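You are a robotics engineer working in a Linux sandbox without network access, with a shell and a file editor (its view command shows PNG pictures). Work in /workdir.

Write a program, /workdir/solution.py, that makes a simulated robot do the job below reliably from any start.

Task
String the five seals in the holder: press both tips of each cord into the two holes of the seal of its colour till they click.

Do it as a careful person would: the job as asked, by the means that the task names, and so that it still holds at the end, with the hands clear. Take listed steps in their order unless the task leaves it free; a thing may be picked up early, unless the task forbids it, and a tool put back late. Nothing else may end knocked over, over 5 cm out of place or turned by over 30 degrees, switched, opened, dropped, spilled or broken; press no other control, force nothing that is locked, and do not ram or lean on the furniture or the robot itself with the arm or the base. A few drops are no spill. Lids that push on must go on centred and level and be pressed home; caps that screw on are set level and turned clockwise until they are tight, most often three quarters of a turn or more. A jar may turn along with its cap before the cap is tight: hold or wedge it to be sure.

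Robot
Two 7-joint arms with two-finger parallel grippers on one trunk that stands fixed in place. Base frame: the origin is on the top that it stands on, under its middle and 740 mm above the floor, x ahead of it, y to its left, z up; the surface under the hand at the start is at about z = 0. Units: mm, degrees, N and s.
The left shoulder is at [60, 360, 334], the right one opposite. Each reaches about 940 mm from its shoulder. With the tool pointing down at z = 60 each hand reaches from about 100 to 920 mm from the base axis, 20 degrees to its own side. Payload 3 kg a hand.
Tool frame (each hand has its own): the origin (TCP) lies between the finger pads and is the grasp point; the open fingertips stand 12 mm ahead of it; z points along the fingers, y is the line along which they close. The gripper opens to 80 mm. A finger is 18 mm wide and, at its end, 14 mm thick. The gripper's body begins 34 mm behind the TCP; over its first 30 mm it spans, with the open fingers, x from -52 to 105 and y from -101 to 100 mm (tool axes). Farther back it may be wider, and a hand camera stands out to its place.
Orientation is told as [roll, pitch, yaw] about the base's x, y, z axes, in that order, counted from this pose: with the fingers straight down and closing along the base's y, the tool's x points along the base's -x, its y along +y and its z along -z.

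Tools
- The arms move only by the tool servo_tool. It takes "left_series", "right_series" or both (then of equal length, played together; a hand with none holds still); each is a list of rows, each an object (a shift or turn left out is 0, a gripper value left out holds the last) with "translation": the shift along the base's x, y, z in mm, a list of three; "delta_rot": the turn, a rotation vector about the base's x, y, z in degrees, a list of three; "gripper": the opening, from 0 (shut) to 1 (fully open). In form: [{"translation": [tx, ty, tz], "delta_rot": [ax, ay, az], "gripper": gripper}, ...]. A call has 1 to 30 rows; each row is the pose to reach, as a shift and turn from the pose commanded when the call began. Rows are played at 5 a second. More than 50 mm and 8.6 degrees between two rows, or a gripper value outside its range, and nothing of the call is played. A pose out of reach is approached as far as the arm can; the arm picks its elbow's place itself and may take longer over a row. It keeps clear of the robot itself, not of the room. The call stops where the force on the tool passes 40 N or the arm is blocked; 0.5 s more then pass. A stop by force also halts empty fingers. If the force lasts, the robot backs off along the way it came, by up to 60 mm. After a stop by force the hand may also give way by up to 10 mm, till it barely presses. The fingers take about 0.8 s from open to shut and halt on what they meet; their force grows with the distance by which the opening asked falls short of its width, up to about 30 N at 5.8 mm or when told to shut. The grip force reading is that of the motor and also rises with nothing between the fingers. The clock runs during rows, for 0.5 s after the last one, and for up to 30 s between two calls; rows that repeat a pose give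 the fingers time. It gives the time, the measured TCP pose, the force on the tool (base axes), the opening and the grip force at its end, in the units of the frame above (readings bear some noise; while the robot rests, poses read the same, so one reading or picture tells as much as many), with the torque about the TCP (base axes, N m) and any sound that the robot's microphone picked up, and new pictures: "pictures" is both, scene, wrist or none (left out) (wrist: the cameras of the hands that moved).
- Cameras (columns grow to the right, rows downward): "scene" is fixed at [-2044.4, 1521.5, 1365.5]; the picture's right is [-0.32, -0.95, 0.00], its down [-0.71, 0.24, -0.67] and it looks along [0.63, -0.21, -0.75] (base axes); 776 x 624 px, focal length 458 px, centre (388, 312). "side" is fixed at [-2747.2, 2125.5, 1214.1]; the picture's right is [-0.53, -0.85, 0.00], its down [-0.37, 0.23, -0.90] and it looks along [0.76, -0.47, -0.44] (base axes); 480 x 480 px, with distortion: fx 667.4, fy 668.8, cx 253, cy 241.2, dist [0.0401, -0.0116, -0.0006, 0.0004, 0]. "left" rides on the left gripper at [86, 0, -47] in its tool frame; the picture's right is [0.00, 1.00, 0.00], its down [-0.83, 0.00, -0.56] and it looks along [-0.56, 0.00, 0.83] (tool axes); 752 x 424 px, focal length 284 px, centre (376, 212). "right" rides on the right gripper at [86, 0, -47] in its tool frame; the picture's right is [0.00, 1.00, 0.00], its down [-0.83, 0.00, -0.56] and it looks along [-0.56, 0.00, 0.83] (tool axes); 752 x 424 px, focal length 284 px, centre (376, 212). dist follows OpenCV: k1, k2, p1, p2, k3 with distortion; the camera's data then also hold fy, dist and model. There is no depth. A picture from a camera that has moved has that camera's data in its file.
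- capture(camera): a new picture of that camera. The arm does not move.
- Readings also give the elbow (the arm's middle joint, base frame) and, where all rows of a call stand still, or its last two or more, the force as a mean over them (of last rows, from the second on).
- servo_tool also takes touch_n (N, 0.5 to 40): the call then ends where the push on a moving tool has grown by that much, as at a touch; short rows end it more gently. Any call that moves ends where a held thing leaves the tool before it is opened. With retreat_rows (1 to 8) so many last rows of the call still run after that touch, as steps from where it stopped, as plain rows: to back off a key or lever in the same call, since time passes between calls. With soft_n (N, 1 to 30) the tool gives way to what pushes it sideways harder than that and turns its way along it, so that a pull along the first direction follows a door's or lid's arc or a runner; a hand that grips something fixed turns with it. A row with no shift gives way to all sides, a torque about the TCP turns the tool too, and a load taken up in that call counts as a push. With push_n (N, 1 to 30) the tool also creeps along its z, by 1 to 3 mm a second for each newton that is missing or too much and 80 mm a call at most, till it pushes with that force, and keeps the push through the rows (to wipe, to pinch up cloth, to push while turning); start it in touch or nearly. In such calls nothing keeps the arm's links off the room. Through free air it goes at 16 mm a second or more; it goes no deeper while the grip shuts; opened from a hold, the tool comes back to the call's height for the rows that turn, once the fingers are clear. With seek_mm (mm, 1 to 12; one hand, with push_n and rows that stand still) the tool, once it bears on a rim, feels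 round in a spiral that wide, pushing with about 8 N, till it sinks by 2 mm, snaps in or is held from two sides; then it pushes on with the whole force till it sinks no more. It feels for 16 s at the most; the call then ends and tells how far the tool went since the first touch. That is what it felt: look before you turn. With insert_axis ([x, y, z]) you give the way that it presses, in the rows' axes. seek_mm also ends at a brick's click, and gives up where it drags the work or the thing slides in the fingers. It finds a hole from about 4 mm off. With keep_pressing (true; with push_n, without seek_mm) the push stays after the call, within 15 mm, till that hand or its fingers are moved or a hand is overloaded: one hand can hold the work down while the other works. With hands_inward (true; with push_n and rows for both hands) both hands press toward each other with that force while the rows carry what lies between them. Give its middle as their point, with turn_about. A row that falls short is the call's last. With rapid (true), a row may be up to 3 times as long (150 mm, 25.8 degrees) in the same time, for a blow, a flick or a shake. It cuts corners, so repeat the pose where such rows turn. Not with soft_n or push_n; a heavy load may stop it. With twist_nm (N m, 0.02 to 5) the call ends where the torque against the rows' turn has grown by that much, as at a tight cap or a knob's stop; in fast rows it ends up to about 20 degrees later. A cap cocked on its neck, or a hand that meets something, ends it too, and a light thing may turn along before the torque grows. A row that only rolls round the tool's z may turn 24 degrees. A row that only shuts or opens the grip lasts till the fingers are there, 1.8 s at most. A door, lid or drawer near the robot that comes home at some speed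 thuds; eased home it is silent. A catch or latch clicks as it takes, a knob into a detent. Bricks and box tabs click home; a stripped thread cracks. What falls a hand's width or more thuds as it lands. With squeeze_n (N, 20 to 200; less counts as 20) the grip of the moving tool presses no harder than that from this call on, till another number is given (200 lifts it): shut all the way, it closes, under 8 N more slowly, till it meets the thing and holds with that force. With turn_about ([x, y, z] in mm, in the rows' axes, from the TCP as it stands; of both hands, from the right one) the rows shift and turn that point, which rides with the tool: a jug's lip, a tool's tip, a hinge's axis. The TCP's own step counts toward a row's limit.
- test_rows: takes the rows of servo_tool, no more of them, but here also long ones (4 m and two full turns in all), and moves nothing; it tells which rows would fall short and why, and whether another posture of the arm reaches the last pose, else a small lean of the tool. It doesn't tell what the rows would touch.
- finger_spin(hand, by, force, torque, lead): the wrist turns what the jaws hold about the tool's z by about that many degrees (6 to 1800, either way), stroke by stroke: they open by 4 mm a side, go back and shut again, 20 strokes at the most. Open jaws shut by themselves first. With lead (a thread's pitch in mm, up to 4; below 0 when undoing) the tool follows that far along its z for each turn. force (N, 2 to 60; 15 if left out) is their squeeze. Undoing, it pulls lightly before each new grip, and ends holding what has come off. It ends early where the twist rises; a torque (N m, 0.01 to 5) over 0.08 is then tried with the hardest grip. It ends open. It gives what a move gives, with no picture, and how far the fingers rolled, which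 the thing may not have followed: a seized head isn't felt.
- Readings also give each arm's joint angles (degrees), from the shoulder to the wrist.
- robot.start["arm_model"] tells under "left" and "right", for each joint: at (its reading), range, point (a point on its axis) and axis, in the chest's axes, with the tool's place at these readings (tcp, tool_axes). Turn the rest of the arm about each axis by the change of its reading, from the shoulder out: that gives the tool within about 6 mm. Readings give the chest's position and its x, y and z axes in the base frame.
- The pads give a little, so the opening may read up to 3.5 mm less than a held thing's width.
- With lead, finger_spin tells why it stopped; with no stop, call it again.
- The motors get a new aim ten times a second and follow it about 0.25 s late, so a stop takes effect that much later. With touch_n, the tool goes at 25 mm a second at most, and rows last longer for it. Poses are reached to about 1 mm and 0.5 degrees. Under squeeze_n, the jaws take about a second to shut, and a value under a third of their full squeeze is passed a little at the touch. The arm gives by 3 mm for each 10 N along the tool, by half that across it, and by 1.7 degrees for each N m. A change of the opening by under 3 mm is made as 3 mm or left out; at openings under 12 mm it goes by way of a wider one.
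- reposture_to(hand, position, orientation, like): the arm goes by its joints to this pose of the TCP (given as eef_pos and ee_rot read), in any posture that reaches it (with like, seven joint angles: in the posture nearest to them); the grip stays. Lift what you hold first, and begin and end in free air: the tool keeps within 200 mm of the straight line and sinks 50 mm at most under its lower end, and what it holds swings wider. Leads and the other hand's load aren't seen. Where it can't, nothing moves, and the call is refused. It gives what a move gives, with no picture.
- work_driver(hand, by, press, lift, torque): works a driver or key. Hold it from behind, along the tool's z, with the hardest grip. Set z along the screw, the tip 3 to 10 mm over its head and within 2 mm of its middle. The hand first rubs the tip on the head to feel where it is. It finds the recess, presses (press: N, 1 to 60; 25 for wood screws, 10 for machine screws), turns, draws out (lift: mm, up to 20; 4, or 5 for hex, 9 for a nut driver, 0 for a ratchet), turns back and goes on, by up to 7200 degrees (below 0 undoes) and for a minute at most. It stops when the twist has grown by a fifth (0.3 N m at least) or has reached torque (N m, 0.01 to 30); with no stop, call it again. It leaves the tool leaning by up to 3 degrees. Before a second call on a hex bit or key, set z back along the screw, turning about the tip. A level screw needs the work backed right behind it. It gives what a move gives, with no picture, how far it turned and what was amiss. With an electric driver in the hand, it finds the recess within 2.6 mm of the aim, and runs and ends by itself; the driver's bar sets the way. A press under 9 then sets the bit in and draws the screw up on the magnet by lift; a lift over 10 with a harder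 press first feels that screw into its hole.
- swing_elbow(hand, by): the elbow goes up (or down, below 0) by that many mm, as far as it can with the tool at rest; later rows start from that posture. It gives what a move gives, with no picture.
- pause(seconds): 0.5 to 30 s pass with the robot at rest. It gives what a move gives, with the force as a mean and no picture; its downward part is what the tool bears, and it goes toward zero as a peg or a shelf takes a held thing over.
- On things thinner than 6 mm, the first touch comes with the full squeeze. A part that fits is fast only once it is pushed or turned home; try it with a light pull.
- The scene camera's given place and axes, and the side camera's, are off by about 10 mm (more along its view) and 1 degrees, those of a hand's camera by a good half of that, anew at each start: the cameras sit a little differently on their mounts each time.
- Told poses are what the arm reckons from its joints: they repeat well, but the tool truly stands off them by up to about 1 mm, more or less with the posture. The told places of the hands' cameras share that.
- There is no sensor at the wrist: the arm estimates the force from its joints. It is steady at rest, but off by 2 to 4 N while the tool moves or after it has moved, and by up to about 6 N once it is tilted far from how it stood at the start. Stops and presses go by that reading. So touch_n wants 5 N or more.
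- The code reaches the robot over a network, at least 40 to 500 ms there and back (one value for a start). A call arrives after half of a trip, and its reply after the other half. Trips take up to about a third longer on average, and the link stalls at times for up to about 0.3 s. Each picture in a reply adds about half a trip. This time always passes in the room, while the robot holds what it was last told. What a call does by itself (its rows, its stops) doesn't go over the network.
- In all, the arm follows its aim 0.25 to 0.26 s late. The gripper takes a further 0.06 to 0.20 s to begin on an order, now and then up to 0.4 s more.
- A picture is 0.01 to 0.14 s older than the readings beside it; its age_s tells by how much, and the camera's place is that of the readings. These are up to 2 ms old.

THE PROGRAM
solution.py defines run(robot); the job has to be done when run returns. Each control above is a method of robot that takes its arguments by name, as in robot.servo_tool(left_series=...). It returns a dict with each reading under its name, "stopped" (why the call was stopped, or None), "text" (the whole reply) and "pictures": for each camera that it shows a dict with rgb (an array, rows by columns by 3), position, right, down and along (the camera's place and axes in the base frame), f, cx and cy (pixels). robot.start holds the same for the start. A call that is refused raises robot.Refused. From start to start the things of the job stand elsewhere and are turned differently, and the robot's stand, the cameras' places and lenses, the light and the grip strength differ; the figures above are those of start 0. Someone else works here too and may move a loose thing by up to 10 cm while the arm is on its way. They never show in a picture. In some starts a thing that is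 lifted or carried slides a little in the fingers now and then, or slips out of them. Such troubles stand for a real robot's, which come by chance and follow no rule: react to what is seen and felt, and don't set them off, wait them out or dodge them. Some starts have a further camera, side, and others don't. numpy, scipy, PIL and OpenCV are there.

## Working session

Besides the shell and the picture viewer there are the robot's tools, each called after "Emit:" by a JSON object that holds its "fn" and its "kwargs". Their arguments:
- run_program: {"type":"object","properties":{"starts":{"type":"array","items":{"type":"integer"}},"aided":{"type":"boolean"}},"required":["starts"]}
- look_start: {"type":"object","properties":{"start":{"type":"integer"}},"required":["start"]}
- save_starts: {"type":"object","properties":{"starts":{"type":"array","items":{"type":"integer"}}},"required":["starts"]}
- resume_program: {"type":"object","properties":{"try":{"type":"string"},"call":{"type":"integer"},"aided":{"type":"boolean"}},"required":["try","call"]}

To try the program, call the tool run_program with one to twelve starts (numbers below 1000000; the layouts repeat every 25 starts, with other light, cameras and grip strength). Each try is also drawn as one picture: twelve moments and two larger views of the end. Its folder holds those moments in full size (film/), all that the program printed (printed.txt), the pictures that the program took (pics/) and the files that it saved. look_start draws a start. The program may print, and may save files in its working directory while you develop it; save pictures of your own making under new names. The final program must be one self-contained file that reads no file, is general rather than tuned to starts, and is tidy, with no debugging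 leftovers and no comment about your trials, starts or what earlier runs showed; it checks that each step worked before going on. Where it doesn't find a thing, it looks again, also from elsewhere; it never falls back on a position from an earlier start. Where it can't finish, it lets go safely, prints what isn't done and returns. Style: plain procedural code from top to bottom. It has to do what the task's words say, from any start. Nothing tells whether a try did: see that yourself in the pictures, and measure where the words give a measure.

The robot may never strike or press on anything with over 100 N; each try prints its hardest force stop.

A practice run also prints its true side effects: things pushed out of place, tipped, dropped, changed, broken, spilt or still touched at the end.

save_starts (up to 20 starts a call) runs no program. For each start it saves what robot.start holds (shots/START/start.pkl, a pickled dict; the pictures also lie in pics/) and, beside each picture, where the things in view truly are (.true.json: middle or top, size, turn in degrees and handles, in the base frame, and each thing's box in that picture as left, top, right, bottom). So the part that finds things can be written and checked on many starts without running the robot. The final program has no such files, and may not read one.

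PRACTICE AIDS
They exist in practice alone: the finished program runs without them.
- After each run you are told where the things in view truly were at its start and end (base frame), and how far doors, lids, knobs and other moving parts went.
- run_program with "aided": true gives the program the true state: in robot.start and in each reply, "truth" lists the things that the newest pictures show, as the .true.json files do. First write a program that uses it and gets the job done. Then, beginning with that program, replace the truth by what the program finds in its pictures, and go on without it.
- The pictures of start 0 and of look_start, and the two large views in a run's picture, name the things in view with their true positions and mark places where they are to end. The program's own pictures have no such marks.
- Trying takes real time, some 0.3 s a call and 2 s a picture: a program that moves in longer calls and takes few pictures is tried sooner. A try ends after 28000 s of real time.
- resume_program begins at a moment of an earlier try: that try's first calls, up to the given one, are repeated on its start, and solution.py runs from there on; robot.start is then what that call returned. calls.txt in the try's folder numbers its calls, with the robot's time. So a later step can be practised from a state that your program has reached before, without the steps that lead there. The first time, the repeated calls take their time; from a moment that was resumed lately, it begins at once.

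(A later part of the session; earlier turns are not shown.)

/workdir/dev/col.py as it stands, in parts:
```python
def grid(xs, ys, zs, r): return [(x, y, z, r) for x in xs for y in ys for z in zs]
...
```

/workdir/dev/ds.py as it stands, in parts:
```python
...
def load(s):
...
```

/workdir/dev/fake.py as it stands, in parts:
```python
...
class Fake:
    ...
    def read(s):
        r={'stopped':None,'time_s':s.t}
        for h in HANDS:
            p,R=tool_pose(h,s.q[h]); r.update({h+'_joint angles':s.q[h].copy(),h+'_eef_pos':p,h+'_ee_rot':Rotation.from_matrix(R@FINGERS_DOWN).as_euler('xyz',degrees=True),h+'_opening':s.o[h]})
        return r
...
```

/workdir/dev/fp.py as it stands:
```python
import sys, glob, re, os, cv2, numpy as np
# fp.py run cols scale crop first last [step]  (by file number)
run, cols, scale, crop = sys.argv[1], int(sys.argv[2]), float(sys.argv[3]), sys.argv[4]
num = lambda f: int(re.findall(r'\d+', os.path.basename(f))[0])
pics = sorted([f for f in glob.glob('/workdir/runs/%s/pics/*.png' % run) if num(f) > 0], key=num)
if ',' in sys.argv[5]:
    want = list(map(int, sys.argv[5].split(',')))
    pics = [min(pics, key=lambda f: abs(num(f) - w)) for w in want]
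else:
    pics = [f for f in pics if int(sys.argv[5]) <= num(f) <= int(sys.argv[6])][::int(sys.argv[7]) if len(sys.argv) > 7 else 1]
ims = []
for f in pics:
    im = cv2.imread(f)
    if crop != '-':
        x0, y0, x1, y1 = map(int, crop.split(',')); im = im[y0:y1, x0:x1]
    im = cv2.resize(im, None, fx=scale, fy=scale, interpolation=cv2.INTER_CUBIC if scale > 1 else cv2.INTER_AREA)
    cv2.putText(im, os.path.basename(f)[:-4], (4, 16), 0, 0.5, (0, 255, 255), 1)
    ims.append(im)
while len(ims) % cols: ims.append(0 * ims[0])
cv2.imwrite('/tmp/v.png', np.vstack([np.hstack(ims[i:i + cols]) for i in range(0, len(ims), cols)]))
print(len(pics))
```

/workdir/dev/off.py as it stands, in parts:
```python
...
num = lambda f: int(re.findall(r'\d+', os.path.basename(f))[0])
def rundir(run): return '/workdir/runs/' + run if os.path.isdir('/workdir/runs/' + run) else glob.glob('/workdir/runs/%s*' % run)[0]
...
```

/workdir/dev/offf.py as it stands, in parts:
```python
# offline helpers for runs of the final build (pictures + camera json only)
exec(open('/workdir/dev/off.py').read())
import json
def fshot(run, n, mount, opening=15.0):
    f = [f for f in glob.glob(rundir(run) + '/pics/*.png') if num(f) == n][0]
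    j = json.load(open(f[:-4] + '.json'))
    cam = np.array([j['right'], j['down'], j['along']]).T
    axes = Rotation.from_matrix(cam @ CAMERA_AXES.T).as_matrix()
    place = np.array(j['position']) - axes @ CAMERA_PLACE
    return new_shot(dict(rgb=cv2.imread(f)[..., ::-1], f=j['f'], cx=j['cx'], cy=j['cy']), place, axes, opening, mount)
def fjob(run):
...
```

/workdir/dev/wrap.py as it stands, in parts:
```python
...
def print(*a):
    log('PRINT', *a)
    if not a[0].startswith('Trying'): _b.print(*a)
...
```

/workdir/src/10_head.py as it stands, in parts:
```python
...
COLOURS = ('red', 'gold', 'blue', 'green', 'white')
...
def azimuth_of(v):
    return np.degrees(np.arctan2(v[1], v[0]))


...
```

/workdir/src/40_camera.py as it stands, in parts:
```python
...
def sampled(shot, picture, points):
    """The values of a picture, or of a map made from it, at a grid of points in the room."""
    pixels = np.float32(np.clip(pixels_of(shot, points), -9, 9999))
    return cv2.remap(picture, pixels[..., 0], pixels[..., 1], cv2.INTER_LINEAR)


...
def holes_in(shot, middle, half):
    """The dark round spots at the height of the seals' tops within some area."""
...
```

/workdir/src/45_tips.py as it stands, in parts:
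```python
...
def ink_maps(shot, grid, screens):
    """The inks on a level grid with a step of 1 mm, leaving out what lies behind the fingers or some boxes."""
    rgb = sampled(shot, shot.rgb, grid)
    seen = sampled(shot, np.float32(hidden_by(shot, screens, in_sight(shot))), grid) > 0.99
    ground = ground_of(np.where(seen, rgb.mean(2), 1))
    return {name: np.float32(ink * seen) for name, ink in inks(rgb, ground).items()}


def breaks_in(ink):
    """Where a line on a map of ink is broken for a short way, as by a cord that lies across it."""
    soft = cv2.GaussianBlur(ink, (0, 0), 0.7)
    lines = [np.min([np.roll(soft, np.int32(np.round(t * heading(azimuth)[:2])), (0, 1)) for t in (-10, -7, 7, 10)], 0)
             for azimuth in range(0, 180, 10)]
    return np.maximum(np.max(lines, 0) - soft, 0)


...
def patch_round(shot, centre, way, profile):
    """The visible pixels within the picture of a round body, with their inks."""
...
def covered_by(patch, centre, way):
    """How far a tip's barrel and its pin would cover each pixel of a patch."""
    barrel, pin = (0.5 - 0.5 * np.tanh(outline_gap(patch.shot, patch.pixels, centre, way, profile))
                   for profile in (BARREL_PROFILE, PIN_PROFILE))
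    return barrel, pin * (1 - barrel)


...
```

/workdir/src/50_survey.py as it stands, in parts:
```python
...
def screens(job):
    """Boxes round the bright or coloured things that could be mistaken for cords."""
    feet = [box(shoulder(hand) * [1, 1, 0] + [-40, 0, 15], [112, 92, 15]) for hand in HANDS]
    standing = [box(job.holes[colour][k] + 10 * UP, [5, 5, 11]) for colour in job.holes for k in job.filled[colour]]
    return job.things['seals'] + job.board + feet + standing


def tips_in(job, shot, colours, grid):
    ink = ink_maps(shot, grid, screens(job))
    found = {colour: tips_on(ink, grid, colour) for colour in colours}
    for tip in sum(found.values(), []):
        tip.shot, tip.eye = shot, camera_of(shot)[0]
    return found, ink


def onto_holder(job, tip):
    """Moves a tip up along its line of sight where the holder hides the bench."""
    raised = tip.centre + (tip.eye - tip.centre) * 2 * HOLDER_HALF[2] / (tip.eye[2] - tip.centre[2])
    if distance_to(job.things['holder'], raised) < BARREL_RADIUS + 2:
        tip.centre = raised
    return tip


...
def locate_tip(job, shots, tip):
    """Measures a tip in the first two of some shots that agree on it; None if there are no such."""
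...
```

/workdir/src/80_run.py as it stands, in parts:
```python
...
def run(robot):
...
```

```bash
cd /workdir && nproc && cat > /tmp/t2.py <<'EOF'
exec(open('/workdir/dev/offf.py').read())
from multiprocessing import Pool
def one(run):
    out = []
    job = fjob(run)
    pics = sorted([f for f in glob.glob(rundir(run) + '/pics/*.png') if num(f) > 40], key=num)
    for f in pics:
        j = json.load(open(f[:-4] + '.json'))
        if j['along'][2] > -0.97 or j['position'][2] < 300 or abs(j['position'][1]) > 20: continue
        hand = 'left' if 'left' in f else 'right'
        shot = fshot(run, num(f), job.mount[hand], 40)
        spots = holes_in(shot, job.holder, (40, 380))
        job.filled = {c: [k for k in (0, 1) if not any(np.linalg.norm(p - job.holes[c][k]) < 4 for p in spots)] for c in COLOURS}
        found, ink = tips_in(job, shot, COLOURS, job.grid)
        for c in COLOURS:
            need = 2 - len(job.filled[c])
            good = [t for t in found[c] if t.score > 1.05]
            if need and (len(good) > need or any(t.centre[0] > 240 for t in good)):
                out.append('%s %d %s need %d: ' % (run[-3:], num(f), c, need) + ' '.join('(%d,%d,%d %.2f)' % (*t.centre[:2], azimuth_of(t.way), t.score) for t in good))
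    return out
log = lambda *a: None
with Pool(4) as p:
    for o in p.map(one, ['036_start%d' % s for s in range(337, 349)]): print('\n'.join(o))
EOF
time python3 /tmp/t2.py | grep -v '^$' | head -80
```

```text
2
337 199 red need 2: (104,154,180 1.78) (132,191,150 1.76) (173,141,-90 1.13) (130,154,0 1.13) (172,153,-19 1.11) (148,157,-160 1.09)
337 199 gold need 2: (208,157,10 1.67) (138,156,170 1.35) (168,142,-69 1.32)
337 232 red need 2: (104,156,170 1.79) (130,189,150 1.77) (149,155,-170 1.13)
337 232 gold need 2: (207,157,20 1.74) (135,158,170 1.48) (174,148,-19 1.26)
337 263 gold need 2: (201,155,-170 1.76) (136,158,170 1.61) (174,148,-19 1.32)
337 317 gold need 2: (201,155,-170 1.74) (136,157,170 1.56) (174,149,-19 1.37)
337 342 red need 2: (104,156,170 1.78) (130,189,150 1.77) (151,160,170 1.09)
337 342 gold need 2: (208,157,10 1.69) (136,157,170 1.57) (171,150,160 1.37)
337 396 gold need 2: (201,154,-170 1.74) (137,158,170 1.55) (174,149,-19 1.32)
337 425 red need 2: (130,189,150 1.81) (104,156,170 1.80) (150,160,170 1.10)
337 425 gold need 2: (200,155,-170 1.75) (135,157,170 1.51) (177,147,-30 1.49)
337 452 red need 2: (104,156,170 1.80) (130,188,150 1.74) (191,139,-50 1.22) (149,154,-170 1.09) (136,153,0 1.07)
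337 452 gold need 2: (201,155,-170 1.71) (138,157,170 1.64) (175,147,150 1.42)
337 504 red need 2: (104,156,170 1.80) (131,188,150 1.79) (193,137,-59 1.10)
337 504 gold need 2: (201,155,-170 1.73) (137,158,170 1.65) (173,149,150 1.36)
337 557 red need 2: (104,156,170 1.80) (130,189,150 1.78) (191,141,-59 1.08) (150,160,170 1.06)
337 557 gold need 2: (200,154,-170 1.75) (136,157,170 1.56) (173,148,150 1.44)
337 585 red need 2: (104,156,170 1.80) (131,188,160 1.73) (192,139,-59 1.08)
337 585 gold need 2: (201,155,-170 1.74) (136,158,170 1.63) (175,147,150 1.45)
337 614 red need 2: (104,156,170 1.80) (131,188,150 1.80) (192,140,-59 1.11)
337 614 gold need 2: (201,155,-170 1.75) (136,157,170 1.61) (174,148,150 1.41)
337 639 red need 2: (104,156,170 1.79) (130,120,180 1.66) (134,152,140 1.22)
337 639 gold need 2: (137,157,170 1.82) (208,157,10 1.71) (176,142,-140 1.18)
337 796 gold need 2: (130,119,180 1.76) (210,157,10 1.72) (175,122,100 1.08)
337 848 gold need 1: (287,188,90 1.70) (210,157,10 1.70) (257,152,-120 1.17)
337 1096 blue need 1: (190,34,-109 1.73) (258,-26,-90 1.20)
337 1129 blue need 1: (127,80,160 1.71) (258,-19,-120 1.14)
338 139 gold need 2: (160,219,130 1.75) (130,79,180 1.73) (183,75,-10 1.15)
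338 168 gold need 2: (117,149,180 1.75) (129,79,180 1.74) (182,85,20 1.05)
338 226 gold need 1: (157,84,-160 1.70) (291,168,-160 1.48) (296,155,-149 1.31)
338 250 gold need 1: (104,89,180 1.72) (280,174,-90 1.33) (195,113,29 1.12)
338 427 red need 1: (130,169,180 1.73) (159,81,110 1.34)
338 712 red need 1: (129,169,180 1.69) (158,80,110 1.45)
339 174 gold need 1: (133,59,180 1.76) (253,36,-10 1.25) (239,21,-40 1.15)
340 597 gold need 1: (131,149,180 1.78) (279,174,-80 1.50) (262,198,180 1.09)
341 296 gold need 1: (132,10,180 1.73) (261,62,130 1.39)
341 561 red need 1: (134,89,170 1.77) (253,79,-160 1.10) (247,66,-120 1.08)
341 588 red need 1: (119,51,180 1.79) (260,79,70 1.29)
342 276 red need 2: (131,180,180 1.76) (174,56,-140 1.63) (177,161,140 1.08)
342 302 gold need 2: (166,162,29 1.75) (130,10,-130 1.67) (162,110,-19 1.25)
342 332 red need 2: (104,181,150 1.72) (179,35,-30 1.60) (164,154,170 1.28)
342 332 gold need 2: (130,10,-130 1.63) (167,162,29 1.57) (146,136,100 1.12)
342 355 red need 2: (104,180,150 1.73) (179,35,-30 1.63) (165,154,170 1.24)
342 355 gold need 2: (130,10,-130 1.65) (167,162,29 1.56) (146,139,90 1.10)
342 382 gold need 2: (167,162,29 1.78) (131,10,-130 1.63) (145,138,90 1.10)
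342 414 gold need 2: (166,161,29 1.74) (129,9,-130 1.64) (140,138,-10 1.10)
342 447 gold need 2: (166,162,29 1.75) (131,6,-130 1.64) (145,139,90 1.12) (193,43,-149 1.05)
342 499 gold need 2: (166,162,29 1.77) (131,6,-130 1.68) (140,138,-10 1.10)
342 522 gold need 2: (167,162,29 1.76) (131,5,-130 1.66) (144,133,-80 1.07)
342 574 gold need 2: (167,162,29 1.78) (131,6,-130 1.70) (140,138,-10 1.08)
342 606 red need 2: (106,141,-170 1.72) (134,160,-149 1.70) (134,153,180 1.24) (172,167,130 1.15)
342 606 gold need 2: (171,146,-90 1.59) (160,162,-160 1.52) (130,138,40 1.35)
342 640 red need 2: (133,161,-149 1.82) (127,123,170 1.78) (179,161,119 1.24)
342 676 red need 2: (133,161,-149 1.81) (127,123,170 1.78) (171,169,130 1.24)
342 726 red need 2: (133,160,-149 1.80) (128,124,170 1.72) (171,169,130 1.25) (178,162,119 1.23) (159,150,-170 1.05)
342 751 red need 2: (133,160,-149 1.80) (127,123,170 1.71) (175,164,119 1.22)
342 804 red need 2: (134,161,-149 1.81) (129,123,170 1.81) (178,164,119 1.23)
342 908 red need 1: (219,118,-69 1.76) (179,145,170 1.15)
342 908 gold need 2: (119,131,180 1.79) (177,-2,-120 1.64) (200,150,140 1.15)
342 1078 gold need 1: (131,160,140 1.79) (256,111,50 1.40) (237,93,-140 1.17)
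343 630 red need 2: (131,80,180 1.80) (173,-4,-59 1.78) (179,70,59 1.10)
343 630 gold need 2: (118,119,180 1.78) (104,70,180 1.77) (155,73,0 1.08)
343 684 gold need 1: (118,119,180 1.79) (249,147,170 1.33)
344 138 gold need 1: (206,154,-40 1.47) (277,170,-69 1.35) (255,181,-149 1.06)
344 173 gold need 1: (110,149,180 1.77) (258,153,20 1.34)
345 264 gold need 1: (135,100,-170 1.76) (287,172,-140 1.58)
345 292 gold need 1: (131,68,180 1.73) (293,167,-130 1.46)
345 585 green need 2: (117,-11,180 1.73) (131,-45,180 1.68) (165,-39,110 1.09)
346 41 red need 2: (326,66,29 1.43)
346 45 red need 2: (327,66,20 1.77) (343,28,20 1.76)
346 241 gold need 2: (131,141,180 1.75) (185,43,-120 1.69) (215,125,70 1.27) (223,128,10 1.24)
346 561 gold need 1: (131,100,180 1.71) (254,142,-40 1.45)
346 587 gold need 1: (117,61,180 1.71) (252,137,-19 1.35)
347 667 gold need 1: (137,89,180 1.75) (258,160,-40 1.27)
347 716 gold need 1: (136,90,180 1.74) (256,160,-30 1.24)
347 742 gold need 1: (119,119,180 1.79) (257,160,150 1.25)
348 412 gold need 2: (116,125,180 1.79) (173,100,-90 1.68) (179,143,-170 1.34)
348 442 red need 2: (114,170,160 1.79) (173,64,-59 1.77) (203,174,119 1.28)
348 442 gold need 2: (116,125,180 1.77) (173,100,-100 1.65) (179,142,-170 1.57)
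348 477 red need 2: (133,178,140 1.84) (172,66,-69 1.77) (187,133,50 1.21)
real	0m41.348s
user	1m19.355s
sys	0m1.386s
```

```bash
cd /workdir && ls runs/034_start312 | sed 's/[0-9]\+/N/' | sort | uniq -c; ls runs/034_start312/pics 2>/dev/null | wc -l; for d in runs/03[124]_* runs/02[6-9]_*; do [ -f $d/log.txt ] && n=$(grep -c "pinch" $d/log.txt) && [ $n -gt 0 ] && echo -n "${d#runs/}:$n "; done; echo; ls -d runs/02[6-9]_* runs/03[124]_* | wc -l; cat dev/wrap.py | head -60
```

```text
      1 calls.txt
      1 film.png
     17 jobN.pkl
      1 log.txt
      1 printed.txt
    208 shotN.pkl
      1 solution.py
0
031_start713:7 026_start174:4 026_start188:11 027_start238:1 027_start247:1 027_start248:2 027_start249:1 028_start547:6 029_start503:1 029_start520:1 029_start548:1 
80


# ---- practice only
import pickle as _pk, time as _time, builtins as _b
np.set_printoptions(precision=1, suppress=True, linewidth=250, legacy='1.25')
_S = SimpleNamespace(job=None, n=0, truth=[], f=None, calls=0)
def log(*a):
    if _S.f is None: _S.f = open('log.txt', 'w')
    _b.print('%4d c%d' % (_S.job.now['time_s'], _S.calls), *a, file=_S.f, flush=True)
def print(*a):
    log('PRINT', *a)
    if not a[0].startswith('Trying'): _b.print(*a)
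def truth(job, x):
    if isinstance(x, str):
        return [t['centre'] for t in _S.truth if t['name'] == x + ' seal']
    T = [t for t in _S.truth if t['name'] == x.colour + ' cord tip']
    if not T: return ''
    t = min(T, key=lambda t: np.linalg.norm(t['centre'] - x.centre))
    return 'T-me %s yaw %s tilt %s' % (t['centre'] - x.centre, t.get('yaw'), t.get('tilt'))
class _R:
    def __init__(s, r): s.r = r; s.start = r.start; s.Refused = r.Refused
    def __getattr__(s, name):
        def call(**k):
            try: out = getattr(s.r, name)(**k)
            except s.Refused as e:
                log('REFUSED', name, str(e)[:30], k.get('hand'), joints(_S.job, k.get('hand', 'left')).round().tolist(), np.round(k.get('like', [])).tolist()); raise
            s_ = out.get('stopped'); _S.calls += 1
            if name == 'reposture_to' and _S.job.held: _S.top = max(getattr(_S, 'top', 0), out[k['hand'] + '_eef_pos'][2])
            elif getattr(_S, 'top', 0) and not _S.job.held:
                if _S.top > 170: log('top', round(_S.top))
                _S.top = 0
            if 'truth' in out: _S.truth = out['truth']
            if s_ and 'as much as was asked' not in s_: log('STOPPED', name, s_[:90], *[out.get(_S.job.hand + k) for k in ('_joint angles', '_eef_pos', '_wrist_force', '_ft_torque')], s_[90:400])
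            for key in out:
                if 'out of reach' in key: log('SHORT', str(out[key])[:150])
            if out.get('heard'): log('HEARD', out['heard'])
            if 'heard' not in out and any(w in out.get('text', '') for w in ('snap', 'pop', 'thud')): log('TEXTHEARD', out['text'][-200:])
            return out
        return call
_new_job, _look, _survey = new_job, look, survey
def new_job(robot):
    _S.job = _new_job(_R(robot)); return _S.job
def look(job, hand):
    shot = _look(job, hand)
    _pk.dump(dict({k: v for k, v in vars(shot).items() if k != 'rgb'}, truth=_S.truth, hand=hand, q=joints(job, hand), held=job.held), open('shot%03d.pkl' % _S.calls, 'wb'))
    return shot
def watch(job, what):
    if len(job.filled[job.colour]) + (what in ('pushed', 'opened')) < 2: return
    stale = [t['centre'] for t in _S.truth if t['name'] == job.colour + ' cord tip']
    look(job, job.hand)
    tips = [t['centre'] for t in _S.truth if t['name'] in (job.colour + ' cord tip', job.colour + ' seal', job.colour + ' cord')]
    log('watch', what, 'PROUD' * any(t[2] > 62 for t in _S.truth and [t['centre'] for t in _S.truth if t['name'] == job.colour + ' cord tip']), tips, stale)
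def _save(job, name):
    d = {k: v for k, v in vars(job).items() if k not in ('robot', 'grid', 'ink', 'last_shot', 'tips')}
    d['now'] = {k: v for k, v in job.now.items() if k not in ('pictures', 'text', 'arm_model')}
    _pk.dump(d, open(name + '%03d.pkl' % _S.calls, 'wb'))
def survey(job, colours):
    _save(job, 'job')
    return _survey(job, colours)
```

```bash
cd /workdir && cat > /tmp/t3.py <<'EOF'
exec(open('/workdir/dev/offf.py').read())
from multiprocessing import Pool
_fit = fit_tip
Q = []
def fit_tip(shots, tip):
    f = _fit(shots, tip)
    q = []
    for shot in shots:
        patch = patch_round(shot, f.centre, f.way, [(-13, 7), (-9, 9), (8, 9), (19, 5)])
        barrel, pin = covered_by(patch, f.centre, f.way)
        q.append((barrel @ patch.ink[f.colour] / barrel.sum(), pin @ patch.ink['brass'] / (pin.sum() + 1e-6)))
    Q.append((f.colour, f.centre.round().tolist(), round(np.degrees(np.arcsin(f.way[2]))), np.round(q, 2).tolist(), round(tip.score if hasattr(tip, 'score') else 0, 2)))
    return f
def one(run):
    out = []
    job = fjob(run)
    pics = sorted([f for f in glob.glob(rundir(run) + '/pics/*.png') if num(f) > 40], key=num)
    for i, f in enumerate(pics[:-2]):
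        j = json.load(open(f[:-4] + '.json'))
        if j['along'][2] > -0.97 or j['position'][2] < 300 or abs(j['position'][1]) > 20: continue
        hand = 'left' if 'left' in f else 'right'
        shot = fshot(run, num(f), job.mount[hand], 40)
        spots = holes_in(shot, job.holder, (40, 380))
        job.filled = {c: [k for k in (0, 1) if not any(np.linalg.norm(p - job.holes[c][k]) < 4 for p in spots)] for c in COLOURS}
        found, ink = tips_in(job, shot, COLOURS, job.grid)
        near = [fshot(run, num(g), job.mount['left' if 'left' in g else 'right']) for g in pics[i + 1:i + 3]]
        for c in COLOURS:
            if len(job.filled[c]) == 2: continue
            for rank, t in enumerate([t for t in found[c] if t.score > 1.15]):
                false = rank >= 2 - len(job.filled[c])
                d = np.linalg.norm((near[0].place - t.centre)[:2])
                if d < (160 if false else 70):
                    Q.clear()
                    try: r = locate_tip(job, near, onto_holder(job, t))
                    except Setback: r = None
                    if r: out.append((false, run[-3:], num(f), round(float(t.score), 2), Q[-1]))
    return out
log = lambda *a: None
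with Pool(2) as p:
    R = sum(p.map(one, ['036_start%d' % s for s in range(337, 349)]), [])
R.sort(key=lambda r: np.mean(r[4][3], 0)[0])
print(len(R))
for r in R[:25]: print(r)
print('false:')
for r in R:
    if r[0]: print(r)
run = '036_start337'
job = fjob(run); job.filled.update(red=[0, 1], green=[0, 1], white=[0, 1], gold=[1]); m = job.mount['right']
for t in tips_in(job, fshot(run, 848, m), ['gold'], job.grid)[0]['gold'][:3]:
    Q.clear(); locate_tip(job, [fshot(run, n, m) for n in (852, 855, 859, 863, 866)], onto_holder(job, t)); print(Q)
EOF
time python3 /tmp/t3.py | cut -c1-170
```

```text
412
(True, '342', 606, 1.35, ('gold', [129.0, 142.0, 4.0], 16, [[0.39, 0.84], [0.42, 0.86]], 0))
(False, '337', 168, 1.41, ('green', [151.0, 39.0, 2.0], 3, [[0.34, 0.97], [0.48, 0.96]], 0))
(True, '337', 1096, 1.2, ('blue', [248.0, -35.0, 34.0], 6, [[0.43, 0.52], [0.48, 0.7]], 0))
(True, '348', 659, 1.31, ('gold', [184.0, 147.0, -0.0], 17, [[0.52, 0.86], [0.51, 0.71]], 0))
(True, '337', 199, 1.32, ('gold', [144.0, 157.0, 3.0], 6, [[0.54, 0.94], [0.5, 0.88]], 0))
(True, '337', 614, 1.41, ('gold', [172.0, 149.0, 2.0], 5, [[0.52, 0.75], [0.52, 0.87]], 0))
(False, '337', 199, 1.23, ('green', [172.0, 81.0, 2.0], 5, [[0.54, 0.99], [0.52, 0.9]], 0))
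(True, '337', 585, 1.45, ('gold', [174.0, 149.0, 2.0], 3, [[0.56, 0.92], [0.52, 0.78]], 0))
(False, '337', 199, 1.54, ('green', [153.0, 38.0, 3.0], 0, [[0.62, 0.97], [0.5, 0.96]], 0))
(False, '342', 355, 1.24, ('green', [142.0, 141.0, 3.0], -1, [[0.59, 0.97], [0.53, 0.97]], 0))
(True, '337', 396, 1.32, ('gold', [175.0, 150.0, 1.0], 21, [[0.59, 0.75], [0.54, 0.87]], 0))
(False, '337', 199, 1.44, ('white', [176.0, 94.0, 4.0], 12, [[0.67, 0.86], [0.48, 0.72]], 0))
(False, '337', 614, 1.61, ('gold', [137.0, 158.0, 2.0], 1, [[0.58, 0.93], [0.63, 0.92]], 0))
(False, '339', 617, 1.56, ('white', [116.0, -156.0, 4.0], -17, [[0.48, 0.72], [0.73, 0.24]], 0))
(False, '342', 606, 1.57, ('green', [135.0, 102.0, 3.0], 2, [[0.62, 0.96], [0.62, 0.97]], 0))
(False, '345', 558, 1.61, ('white', [132.0, -130.0, 3.0], 1, [[0.66, 0.91], [0.63, 0.87]], 0))
(False, '346', 445, 1.48, ('white', [183.0, 60.0, 3.0], 9, [[0.73, 0.92], [0.58, 0.92]], 0))
(False, '338', 541, 1.33, ('white', [137.0, 4.0, 4.0], 8, [[0.81, 0.9], [0.51, 0.78]], 0))
(False, '337', 585, 1.63, ('gold', [138.0, 158.0, 3.0], 2, [[0.63, 0.85], [0.7, 0.58]], 0))
(False, '344', 318, 1.62, ('green', [135.0, 118.0, 3.0], 0, [[0.67, 0.95], [0.67, 0.97]], 0))
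(False, '344', 257, 1.6, ('green', [136.0, 117.0, 3.0], 1, [[0.64, 0.94], [0.71, 0.95]], 0))
(False, '345', 403, 1.59, ('blue', [130.0, 156.0, 4.0], 0, [[0.68, 0.93], [0.67, 0.93]], 0))
(False, '348', 74, 1.57, ('white', [166.0, 58.0, 4.0], 5, [[0.55, 0.9], [0.8, 0.97]], 0))
(False, '344', 288, 1.56, ('green', [136.0, 117.0, 3.0], 0, [[0.67, 0.95], [0.69, 0.95]], 0))
(False, '345', 373, 1.78, ('green', [151.0, 35.0, 3.0], 4, [[0.75, 0.94], [0.61, 0.87]], 0))
false:
(True, '342', 606, 1.35, ('gold', [129.0, 142.0, 4.0], 16, [[0.39, 0.84], [0.42, 0.86]], 0))
(True, '337', 1096, 1.2, ('blue', [248.0, -35.0, 34.0], 6, [[0.43, 0.52], [0.48, 0.7]], 0))
(True, '348', 659, 1.31, ('gold', [184.0, 147.0, -0.0], 17, [[0.52, 0.86], [0.51, 0.71]], 0))
(True, '337', 199, 1.32, ('gold', [144.0, 157.0, 3.0], 6, [[0.54, 0.94], [0.5, 0.88]], 0))
(True, '337', 614, 1.41, ('gold', [172.0, 149.0, 2.0], 5, [[0.52, 0.75], [0.52, 0.87]], 0))
(True, '337', 585, 1.45, ('gold', [174.0, 149.0, 2.0], 3, [[0.56, 0.92], [0.52, 0.78]], 0))
(True, '337', 396, 1.32, ('gold', [175.0, 150.0, 1.0], 21, [[0.59, 0.75], [0.54, 0.87]], 0))
(True, '342', 606, 1.24, ('red', [134.0, 160.0, 4.0], -6, [[0.97, 0.75], [0.92, 0.77]], 0))
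[('gold', [277.0, 158.0, 66.0], 64, [[0.62, 0.12], [0.45, 0.42]], 0)]
[('gold', [210.0, 158.0, 3.0], 0, [[0.85, 0.91], [0.91, 0.95]], 0)]
[('gold', [252.0, 140.0, 41.0], 21, [[0.54, 0.77], [0.44, 0.93]], 0)]
real	2m31.639s
user	4m56.542s
sys	0m1.196s
```

```bash
cd /workdir && for d in runs/0[23]*; do [ -f $d/log.txt ] && grep -q "pinch" $d/log.txt && { echo "== ${d#runs/}"; grep -E "pinch|top " $d/log.txt | grep -A1 pinch | grep -v '^--' | cut -c1-90 | head -8; }; done | head -90; sed -n '/^def do_step/,/^def doubt/p' src/80_run.py | grep '#D'
```

```text
== 021_start0
1154 c797 pinch right [176.4  59.4  20.5] [ 0.8 -0.5 -0.3] (0, 180, 0) 6.2
1276 c873 pinch right [168.6  61.9  23.5] [ 0.9 -0.3 -0.3] (0, 180, 0) 7.8
1411 c953 pinch right [169.   63.9  23.5] [ 0.9 -0.3 -0.4] (25, 0, 0) 6.3
1476 c992 pinch right [129.6  56.9   2.5] [1. 0. 0.] (0, 0, 0) 8.2
1605 c1065 pinch right [ 195.5 -164.     8.5] [ 0.9 -0.3  0.1] (0, 180, 0) 9.5
== 021_start16
  91 c56 pinch right [146.9  86.5   7. ] [0.7 0.6 0.4] (0, 0, 0) 4.5
 238 c169 pinch right [159.  -59.7   4. ] [-0.8 -0.5 -0. ] (25, 0, 0) 3.1
 483 c354 pinch right [153.   96.5   4. ] [-0.9  0.3  0.1] (0, 180, 0) 1.1
 757 c557 pinch left [ 155.1 -196.4    4. ] [-1.  -0.3 -0.1] (0, 0, 0) 5.6
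1087 c811 pinch right [ 143.7 -185.     4. ] [-0.8 -0.4  0.4] (0, 180, 0) 6.9
1381 c1029 pinch left [154.5 -64.5   4. ] [-1.   0.2  0. ] (25, 0, 0) 2.7
1641 c1244 pinch left [158.5 -22.5  22. ] [-1.   0.1  0.3] (0, 180, 0) 8.2
1721 c1302 pinch left [162.  -18.2  23.5] [-0.8 -0.1  0.5] (25, 0, 0) 6.1
== 021_start2
  86 c50 pinch right [166.5 128.5   4. ] [ 0.8 -0.6  0.1] (0, 0, 0) 3.3
 256 c169 pinch right [133.5  36.5   5.5] [-0.8 -0.5  0.1] (0, 180, 0) 1.3
 524 c361 pinch right [154.  130.5   4. ] [-1.  -0.   0.1] (0, 0, 0) 1.6
 886 c610 pinch right [ 188.9 -125.4    7. ] [-0.9  0.2  0.3] (0, 0, 0) 10.5
1277 c866 pinch right [ 149.3 -168.1    5.5] [-0.9 -0.4 -0.1] (25, 0, 0) 64.8
1561 c1062 pinch left [155.1 -35.7   4. ] [-0.6  0.8 -0.1] (0, 180, 0) 2.6
== 021_start4
  92 c49 pinch right [171.5 171.    2.5] [1. 0. 0.] (0, 180, 0) 3.0
 318 c190 pinch right [151.5 128.5   2.5] [-1.   0.1  0.3] (0, 180, 0) 1.2
 665 c410 pinch right [151.  172.5   4. ] [-0.9  0.2  0.3] (0, 0, 0) 1.2
 974 c606 pinch left [ 151. -100.    4.] [-1.   0.1  0.1] (0, 0, 0) 1.5
1254 c787 pinch left [ 136. -130.    4.] [-1.   0.1  0.3] (0, 180, 0) 1.0
1548 c979 pinch left [162.  -12.    5.5] [-1.   0.1 -0.1] (25, 0, 0) 2.9
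== 021_start6
  97 c48 pinch right [ 332.2 -193.6    4. ] [ 0.8 -0.6  0.3] (0, 0, 0) 4.1
 379 c210 pinch right [172.5 -89.    4. ] [-0.9 -0.4 -0. ] (25, 0, 0) 15.1
 727 c411 pinch right [139.5 109.5   4. ] [-1.   0.1  0. ] (0, 180, 0) 1.1
1135 c653 pinch right [139.5 109.5   4. ] [-1.  -0.1  0.3] (0, 180, 0) 1.3
1453 c842 pinch right [ 188.2 -122.5    4. ] [-0.9 -0.4 -0.3] (25, 180, 0) 3.8
1846 c1071 pinch right [ 157.3 -164.2    5.5] [-1. -0. -0.] (0, 0, 0) 4.1
== 021_start7
  99 c53 pinch right [109.9 133.3   4. ] [ 0.9 -0.5  0.1] (0, 180, 0) 5.4
 268 c171 pinch right [151.    0.5   4. ] [-1.  -0.1  0.3] (0, 180, 0) 1.1
 575 c387 pinch right [152.5 166.    4. ] [-0.7 -0.   0.7] (25, 0, 0) 2.5
 885 c603 pinch left [145. -35.   4.] [-1.   0.1  0. ] (0, 180, 0) 2.2
1146 c798 pinch left [ 135. -182.    7.] [-1.  -0.1  0.1] (25, 0, 0) 3.5
1437 c1010 pinch left [ 158.5 -122.     4. ] [-1.   0.1  0. ] (0, 0, 0) 2.1
== 022_start141
1093 c832 pinch right [ 251. -180.   49.] [-0.1  1.   0. ] (25, 180, 0) 11.9
== 026_start174
1849 c1316 pinch right [244.  -95.5  58. ] [-0.3  0.7 -0.6] (25, 180, 0) 6.6
1931 c1367 pinch right [231.5 -72.   31. ] [-0.1  0.9 -0.4] (25, 0, 0) 6.0
2016 c1416 pinch right [240.  -95.5  53.5] [-0.2  0.6 -0.7] (25, 180, 0) 6.3
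2082 c1459 pinch right [238.7 -16.   43. ] [0.1 0.8 0.5] (0, 0, 0) 16.1
== 026_start188
1713 c1191 pinch right [146.  -82.    5.5] [-0.2  1.   0. ] (25, 0, 0) 5.0
1796 c1240 pinch right [138.   5.   7.] [-0.2  1.   0. ] (25, 0, 30) 8.0
1883 c1291 pinch right [ 158.  -158.5    8.5] [-1.  -0.3 -0. ] (0, 0, 0) 6.6
1951 c1332 pinch right [ 127.5 -124.5    8.5] [ 0.2 -0.9 -0.3] (0, 0, 0) 6.5
2019 c1373 pinch left [ 147.5 -156.5    8.5] [-1.   0.2  0.1] (0, 180, 0) 7.6
2093 c1415 pinch left [  92.5 -117.5    2.5] [-0.6  0.8 -0.1] (0, 180, 0) 3.3
2162 c1456 pinch left [ 143.5 -155.5    8.5] [-0.9  0.3  0.1] (0, 0, 0) 4.9
2230 c1496 pinch left [  82.5 -128.5    4. ] [-0.8  0.6 -0.3] (-25, 180, 0) 3.9
== 027_start238
 727 c485 pinch left [190.2 -40.1   2.5] [-0.9  0.5  0.1] (0, 0, 0) 3.3
== 027_start247
1238 c912 pinch left [212.1  10.1  19. ] [-0.3  0.6 -0.7] (0, 180, 55) 16.8
== 027_start248
 881 c641 pinch right [245.5 -67.5  31. ] [-0.4 -0.2 -0.9] (25, 180, -30) 13.5
 950 c683 pinch right [245.5 -48.7  34. ] [ 0.1  0.4 -0.9] (0, 180, 30) 15.8
== 027_start249
 721 c444 pinch right [166.2  60.4   1. ] [ 0.7 -0.7 -0. ] (0, 180, 0) 4.5
== 028_start547
1964 c1220 pinch right [ 300. -169.   31.] [-0.  -0.4 -0.9] (0, 0, 0) 5.8
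2073 c1272 pinch right [220.5 -90.8   4. ] [ 0.7 -0.7 -0. ] (25, 0, 30) 9.8
2148 c1308 pinch right [189.  -75.1   2.5] [ 1.  -0.2 -0. ] (25, 0, 0) 8.9
2221 c1344 pinch left [210.5 -82.7   2.5] [ 0.9 -0.5 -0. ] (0, 0, 30) 14.0
2290 c1380 pinch left [204.  -79.1   2.5] [ 0.9 -0.3 -0.1] (25, 0, 0) 7.4
2355 c1414 pinch left [178.5 -72.6   2.5] [ 1.  -0.1 -0. ] (0, 180, 0) 9.3
== 029_start503
1627 c1112 pinch right [227.8 178.    5.5] [ 0.4 -0.9  0.1] (0, 0, 55) 13.2
== 029_start520
1677 c1172 pinch left [121.5 176.    7. ] [ 0.5 -0.9 -0.1] (0, 0, 0) 9.1
1710 c1190 top 251
== 029_start548
1108 c796 pinch right [230.5 190.9  20.5] [-0.6 -0.5 -0.5] (0, 180, -30) 35.2
1444 c1057 top 261
== 031_start713
1202 c930 pinch right [382.5  50.7   4. ] [-0.3 -0.9  0.1] (25, 0, 55) 11.1
1259 c969 pinch right [394.2 110.6   1. ] [-0. -1. -0.] (-25, 180, 30) 10.4
1299 c992 top 354
1343 c1021 pinch right [391.2 126.8   2.5] [-0. -1. -0.] (25, 0, 30) 11.2
1376 c1040 top 351
1416 c1067 pinch right [381.8  57.6   4. ] [-0.3 -1.  -0. ] (25, 0, 55) 12.3
    log('STEP', step.colour, 'pull' if not step.pick else 'move' if step.spots else 'press', *([step.pick.hand, step.pick.tip.centre, tuple(vars(step.pick.grip).values())[:3]] if step.pick else []), round(step.trouble, 1))  #D
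```

```bash
cd /workdir && python3 dev/fp.py 036_start337 4 1.25 180,40,540,290 41,77,104,135,168,199,232,263,283,317,342,361,396,425,452,471,504,523,557,585
```

```text
20
```

View /tmp/v.png

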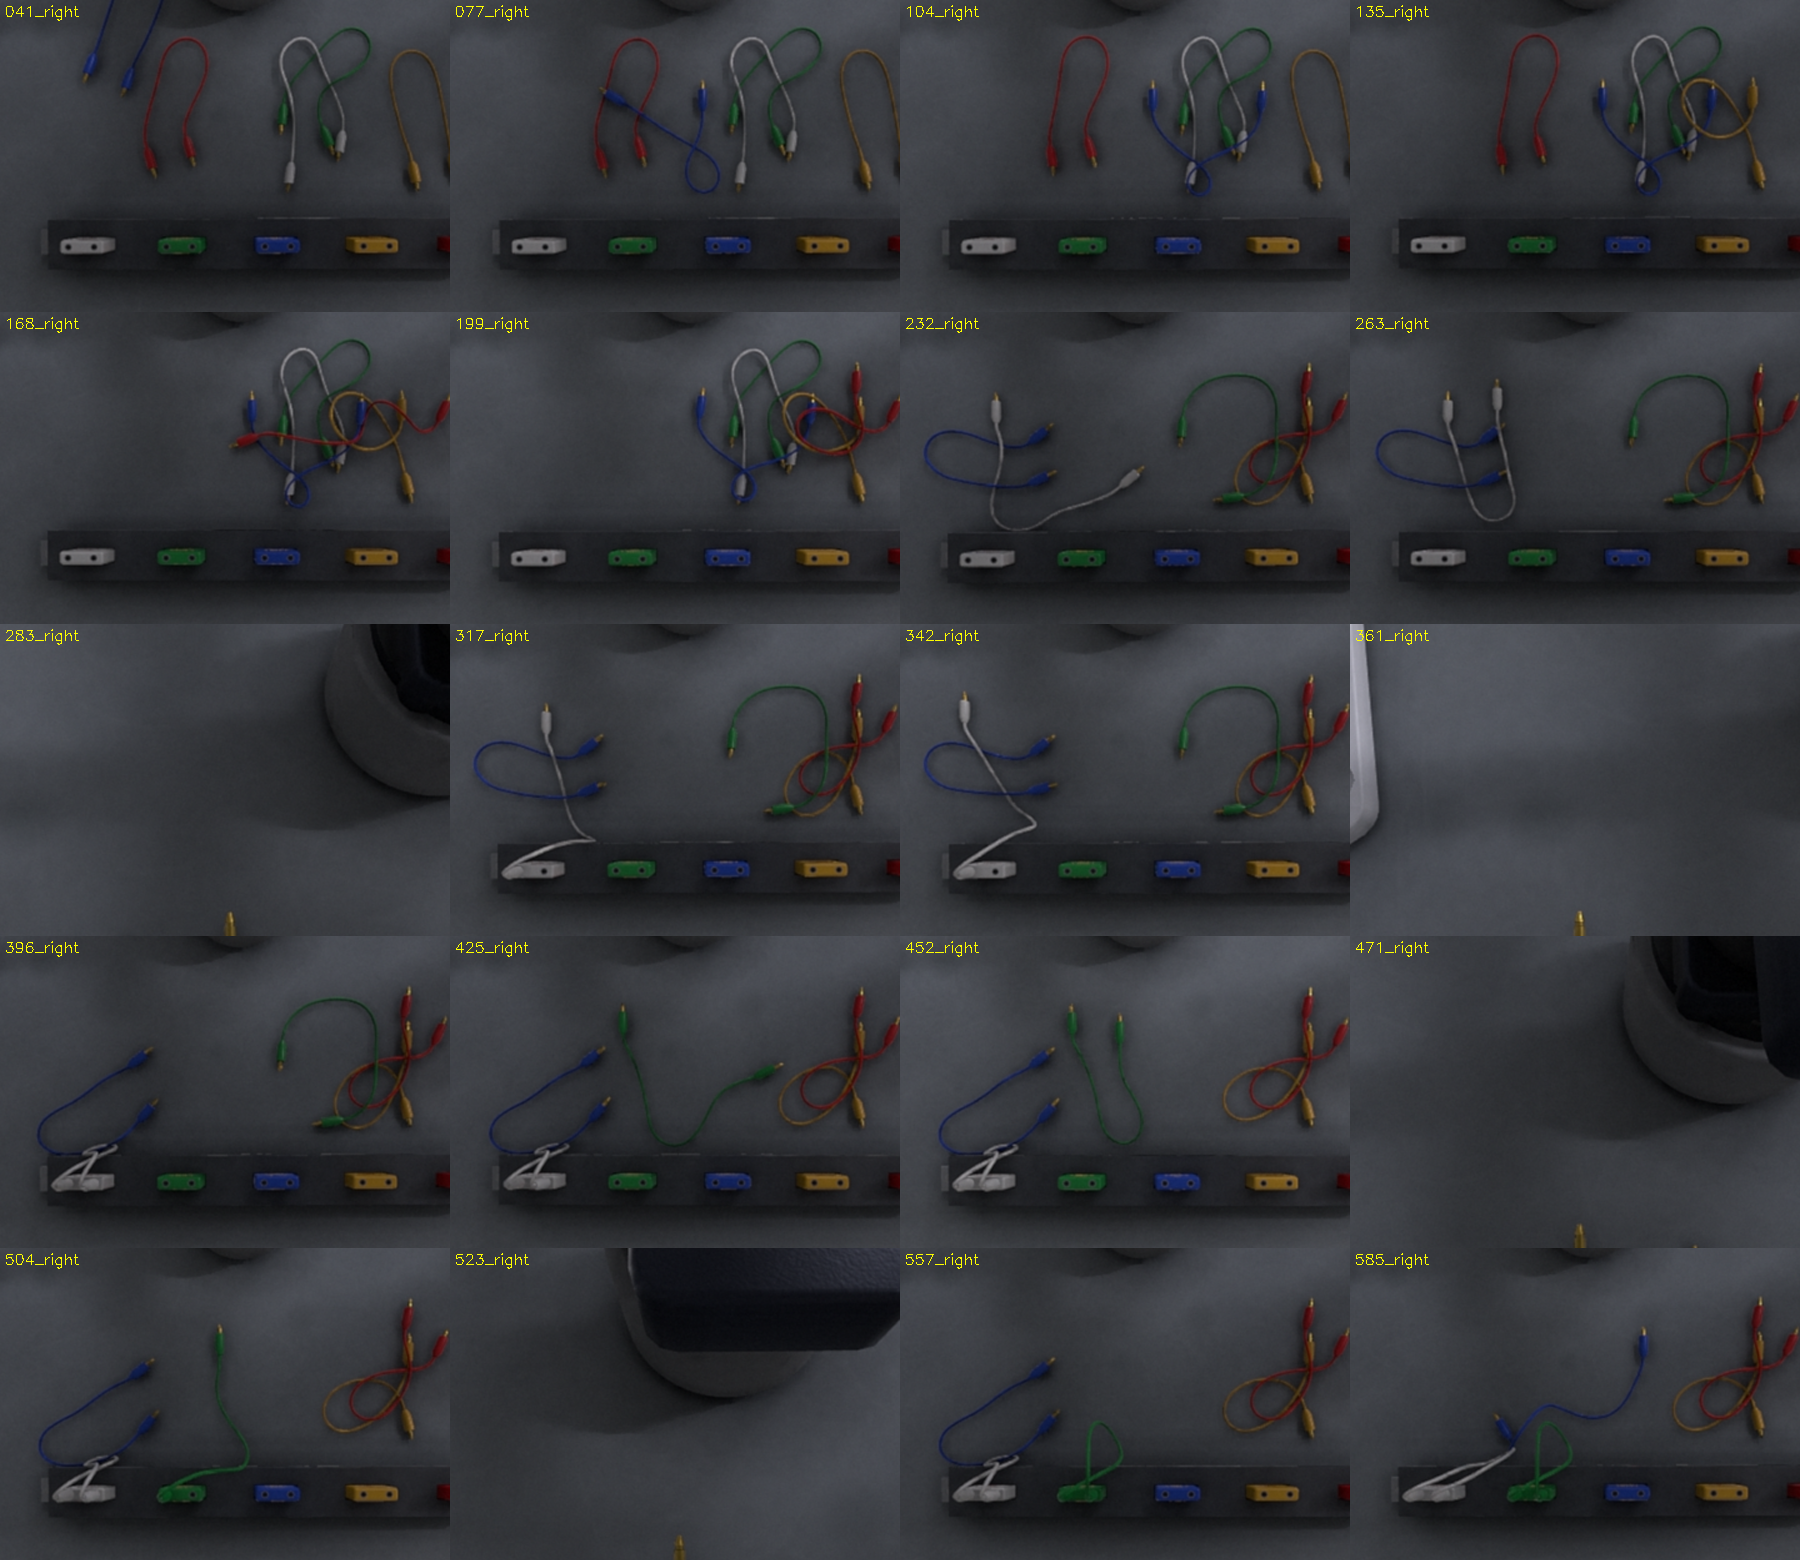

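```bash
cd /workdir && cat > /tmp/t4.py <<'EOF'
exec(open('/workdir/dev/offf.py').read())
from multiprocessing import Pool
def one(run):
    out = []
    job = fjob(run)
    pics = sorted([f for f in glob.glob(rundir(run) + '/pics/*.png') if num(f) > 38], key=num)
    for f in pics:
        j = json.load(open(f[:-4] + '.json'))
        if j['along'][2] > -0.97 or j['position'][2] < 300 or abs(j['position'][1]) > 20: continue
        hand = 'left' if 'left' in f else 'right'
        shot = fshot(run, num(f), job.mount[hand], 40)
        spots = holes_in(shot, job.holder, (40, 380))
        job.filled = {c: [k for k in (0, 1) if not any(np.linalg.norm(p - job.holes[c][k]) < 4 for p in spots)] for c in COLOURS}
        ink = ink_maps(shot, job.grid, screens(job))
        out.append(dict(run=run, n=num(f), filled={c: len(v) for c, v in job.filled.items()}, ink={c: np.uint8(255 * ink[c][:330]) for c in COLOURS},
                        rgb=np.uint8(np.clip(110 * sampled(shot, shot.rgb, job.grid[:330]), 0, 255))))
    return out
log = lambda *a: None
with Pool(2) as p:
    R = sum(p.map(one, ['036_start%d' % s for s in range(337, 349)]), [])
pickle.dump(R, open('/tmp/surveys.pkl', 'wb'))
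print(len(R))
EOF
python3 /tmp/t4.py; cat > /tmp/t5.py <<'EOF'
exec(open('/workdir/dev/off.py').read())
R = pickle.load(open('/tmp/surveys.pkl', 'rb'))
tiles = []
for r in R:
    half = [c for c in COLOURS if r['filled'][c] == 1]
    if not half: continue
    ink = {c: np.float32(v) / 255 for c, v in r['ink'].items()}
    br = {c: breaks_in(ink[c]) for c in COLOURS if r['filled'][c] < 2}
    for c in half:
        for o in COLOURS:
            if o == c or r['filled'][o]: continue
            over, under = ink[o] * br[c], ink[c] * br[o]
            D = cv2.boxFilter(over - under, -1, (13, 13), normalize=False)
            if D.max() > 0.08:
                i, j = np.unravel_index(D.argmax(), D.shape)
                print(r['run'][-3:], r['n'], c, 'under', o, 'sum %.2f %.2f  local %.2f %.2f' % (over.sum(), under.sum(), D.max(), D.min()), (i - 40, j - 380))
                t = cv2.getRectSubPix(r['rgb'], (70, 70), (float(j), float(i)))[..., ::-1]
                t = cv2.resize(t, None, fx=3.5, fy=3.5, interpolation=cv2.INTER_CUBIC)
                cv2.putText(t, '%s %d %s<%s %.2f' % (r['run'][-3:], r['n'], c[:2], o[:2], D.max()), (2, 14), 0, 0.5, (0, 255, 255), 1)
                tiles.append(t)
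while len(tiles) % 6: tiles.append(0 * tiles[0])
cv2.imwrite('/tmp/v.png', np.vstack([np.hstack(tiles[i:i + 6]) for i in range(0, len(tiles), 6)]))
print(sum(1 in r['filled'].values() for r in R))
EOF
python3 /tmp/t5.py
```

```text
337
337 317 white under blue sum 0.46 1.10  local 0.45 -0.95 (210, -123)
337 342 white under blue sum 0.28 2.85  local 0.26 -2.58 (207, -131)
337 692 red under gold sum 6.42 17.37  local 5.35 -16.47 (202, 163)
338 250 gold under red sum 1.87 13.32  local 1.54 -9.13 (183, 94)
338 427 red under green sum 3.98 0.56  local 3.98 -0.56 (166, 73)
338 541 blue under red sum 0.57 0.00  local 0.57 0.00 (172, 60)
338 573 blue under red sum 0.58 0.00  local 0.58 0.00 (171, 60)
338 630 blue under red sum 0.68 0.00  local 0.68 -0.00 (170, 60)
338 654 blue under red sum 0.61 0.00  local 0.61 0.00 (171, 59)
338 709 blue under red sum 0.76 0.00  local 0.76 0.00 (172, 60)
338 712 red under green sum 3.83 0.48  local 3.83 -0.48 (166, 74)
338 741 blue under red sum 0.17 0.00  local 0.17 -0.00 (176, 54)
338 769 blue under red sum 0.21 0.00  local 0.21 0.00 (178, 56)
338 817 blue under red sum 0.23 0.00  local 0.23 0.00 (178, 56)
338 864 blue under red sum 0.17 0.00  local 0.17 -0.00 (178, 56)
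342 853 red under gold sum 9.04 13.18  local 5.99 -5.58 (181, 175)
342 879 red under gold sum 7.02 24.26  local 4.55 -12.44 (195, 94)
342 908 red under gold sum 8.90 13.69  local 8.51 -6.85 (212, 140)
342 942 red under gold sum 0.57 3.89  local 0.57 -3.89 (207, 132)
342 970 red under gold sum 11.54 4.25  local 5.87 -2.34 (153, 79)
342 997 red under gold sum 7.92 0.01  local 7.89 -0.01 (178, 103)
342 1028 red under gold sum 7.32 0.00  local 6.07 -0.00 (148, 83)
345 264 gold under red sum 1.01 0.37  local 0.73 -0.27 (178, -46)
345 292 gold under red sum 0.94 0.49  local 0.90 -0.47 (179, -46)
345 292 gold under green sum 0.08 1.68  local 0.08 -1.07 (157, -47)
345 636 green under white sum 0.62 2.15  local 0.39 -1.74 (169, -29)
346 276 red under gold sum 0.13 0.00  local 0.10 -0.00 (158, 112)
347 548 red under gold sum 1.20 0.55  local 1.20 -0.40 (136, 132)
347 578 red under gold sum 0.81 0.00  local 0.81 0.00 (140, 121)
347 612 red under gold sum 0.92 0.00  local 0.92 -0.00 (140, 121)
347 612 red under green sum 0.09 0.47  local 0.09 -0.47 (137, 132)
100
```

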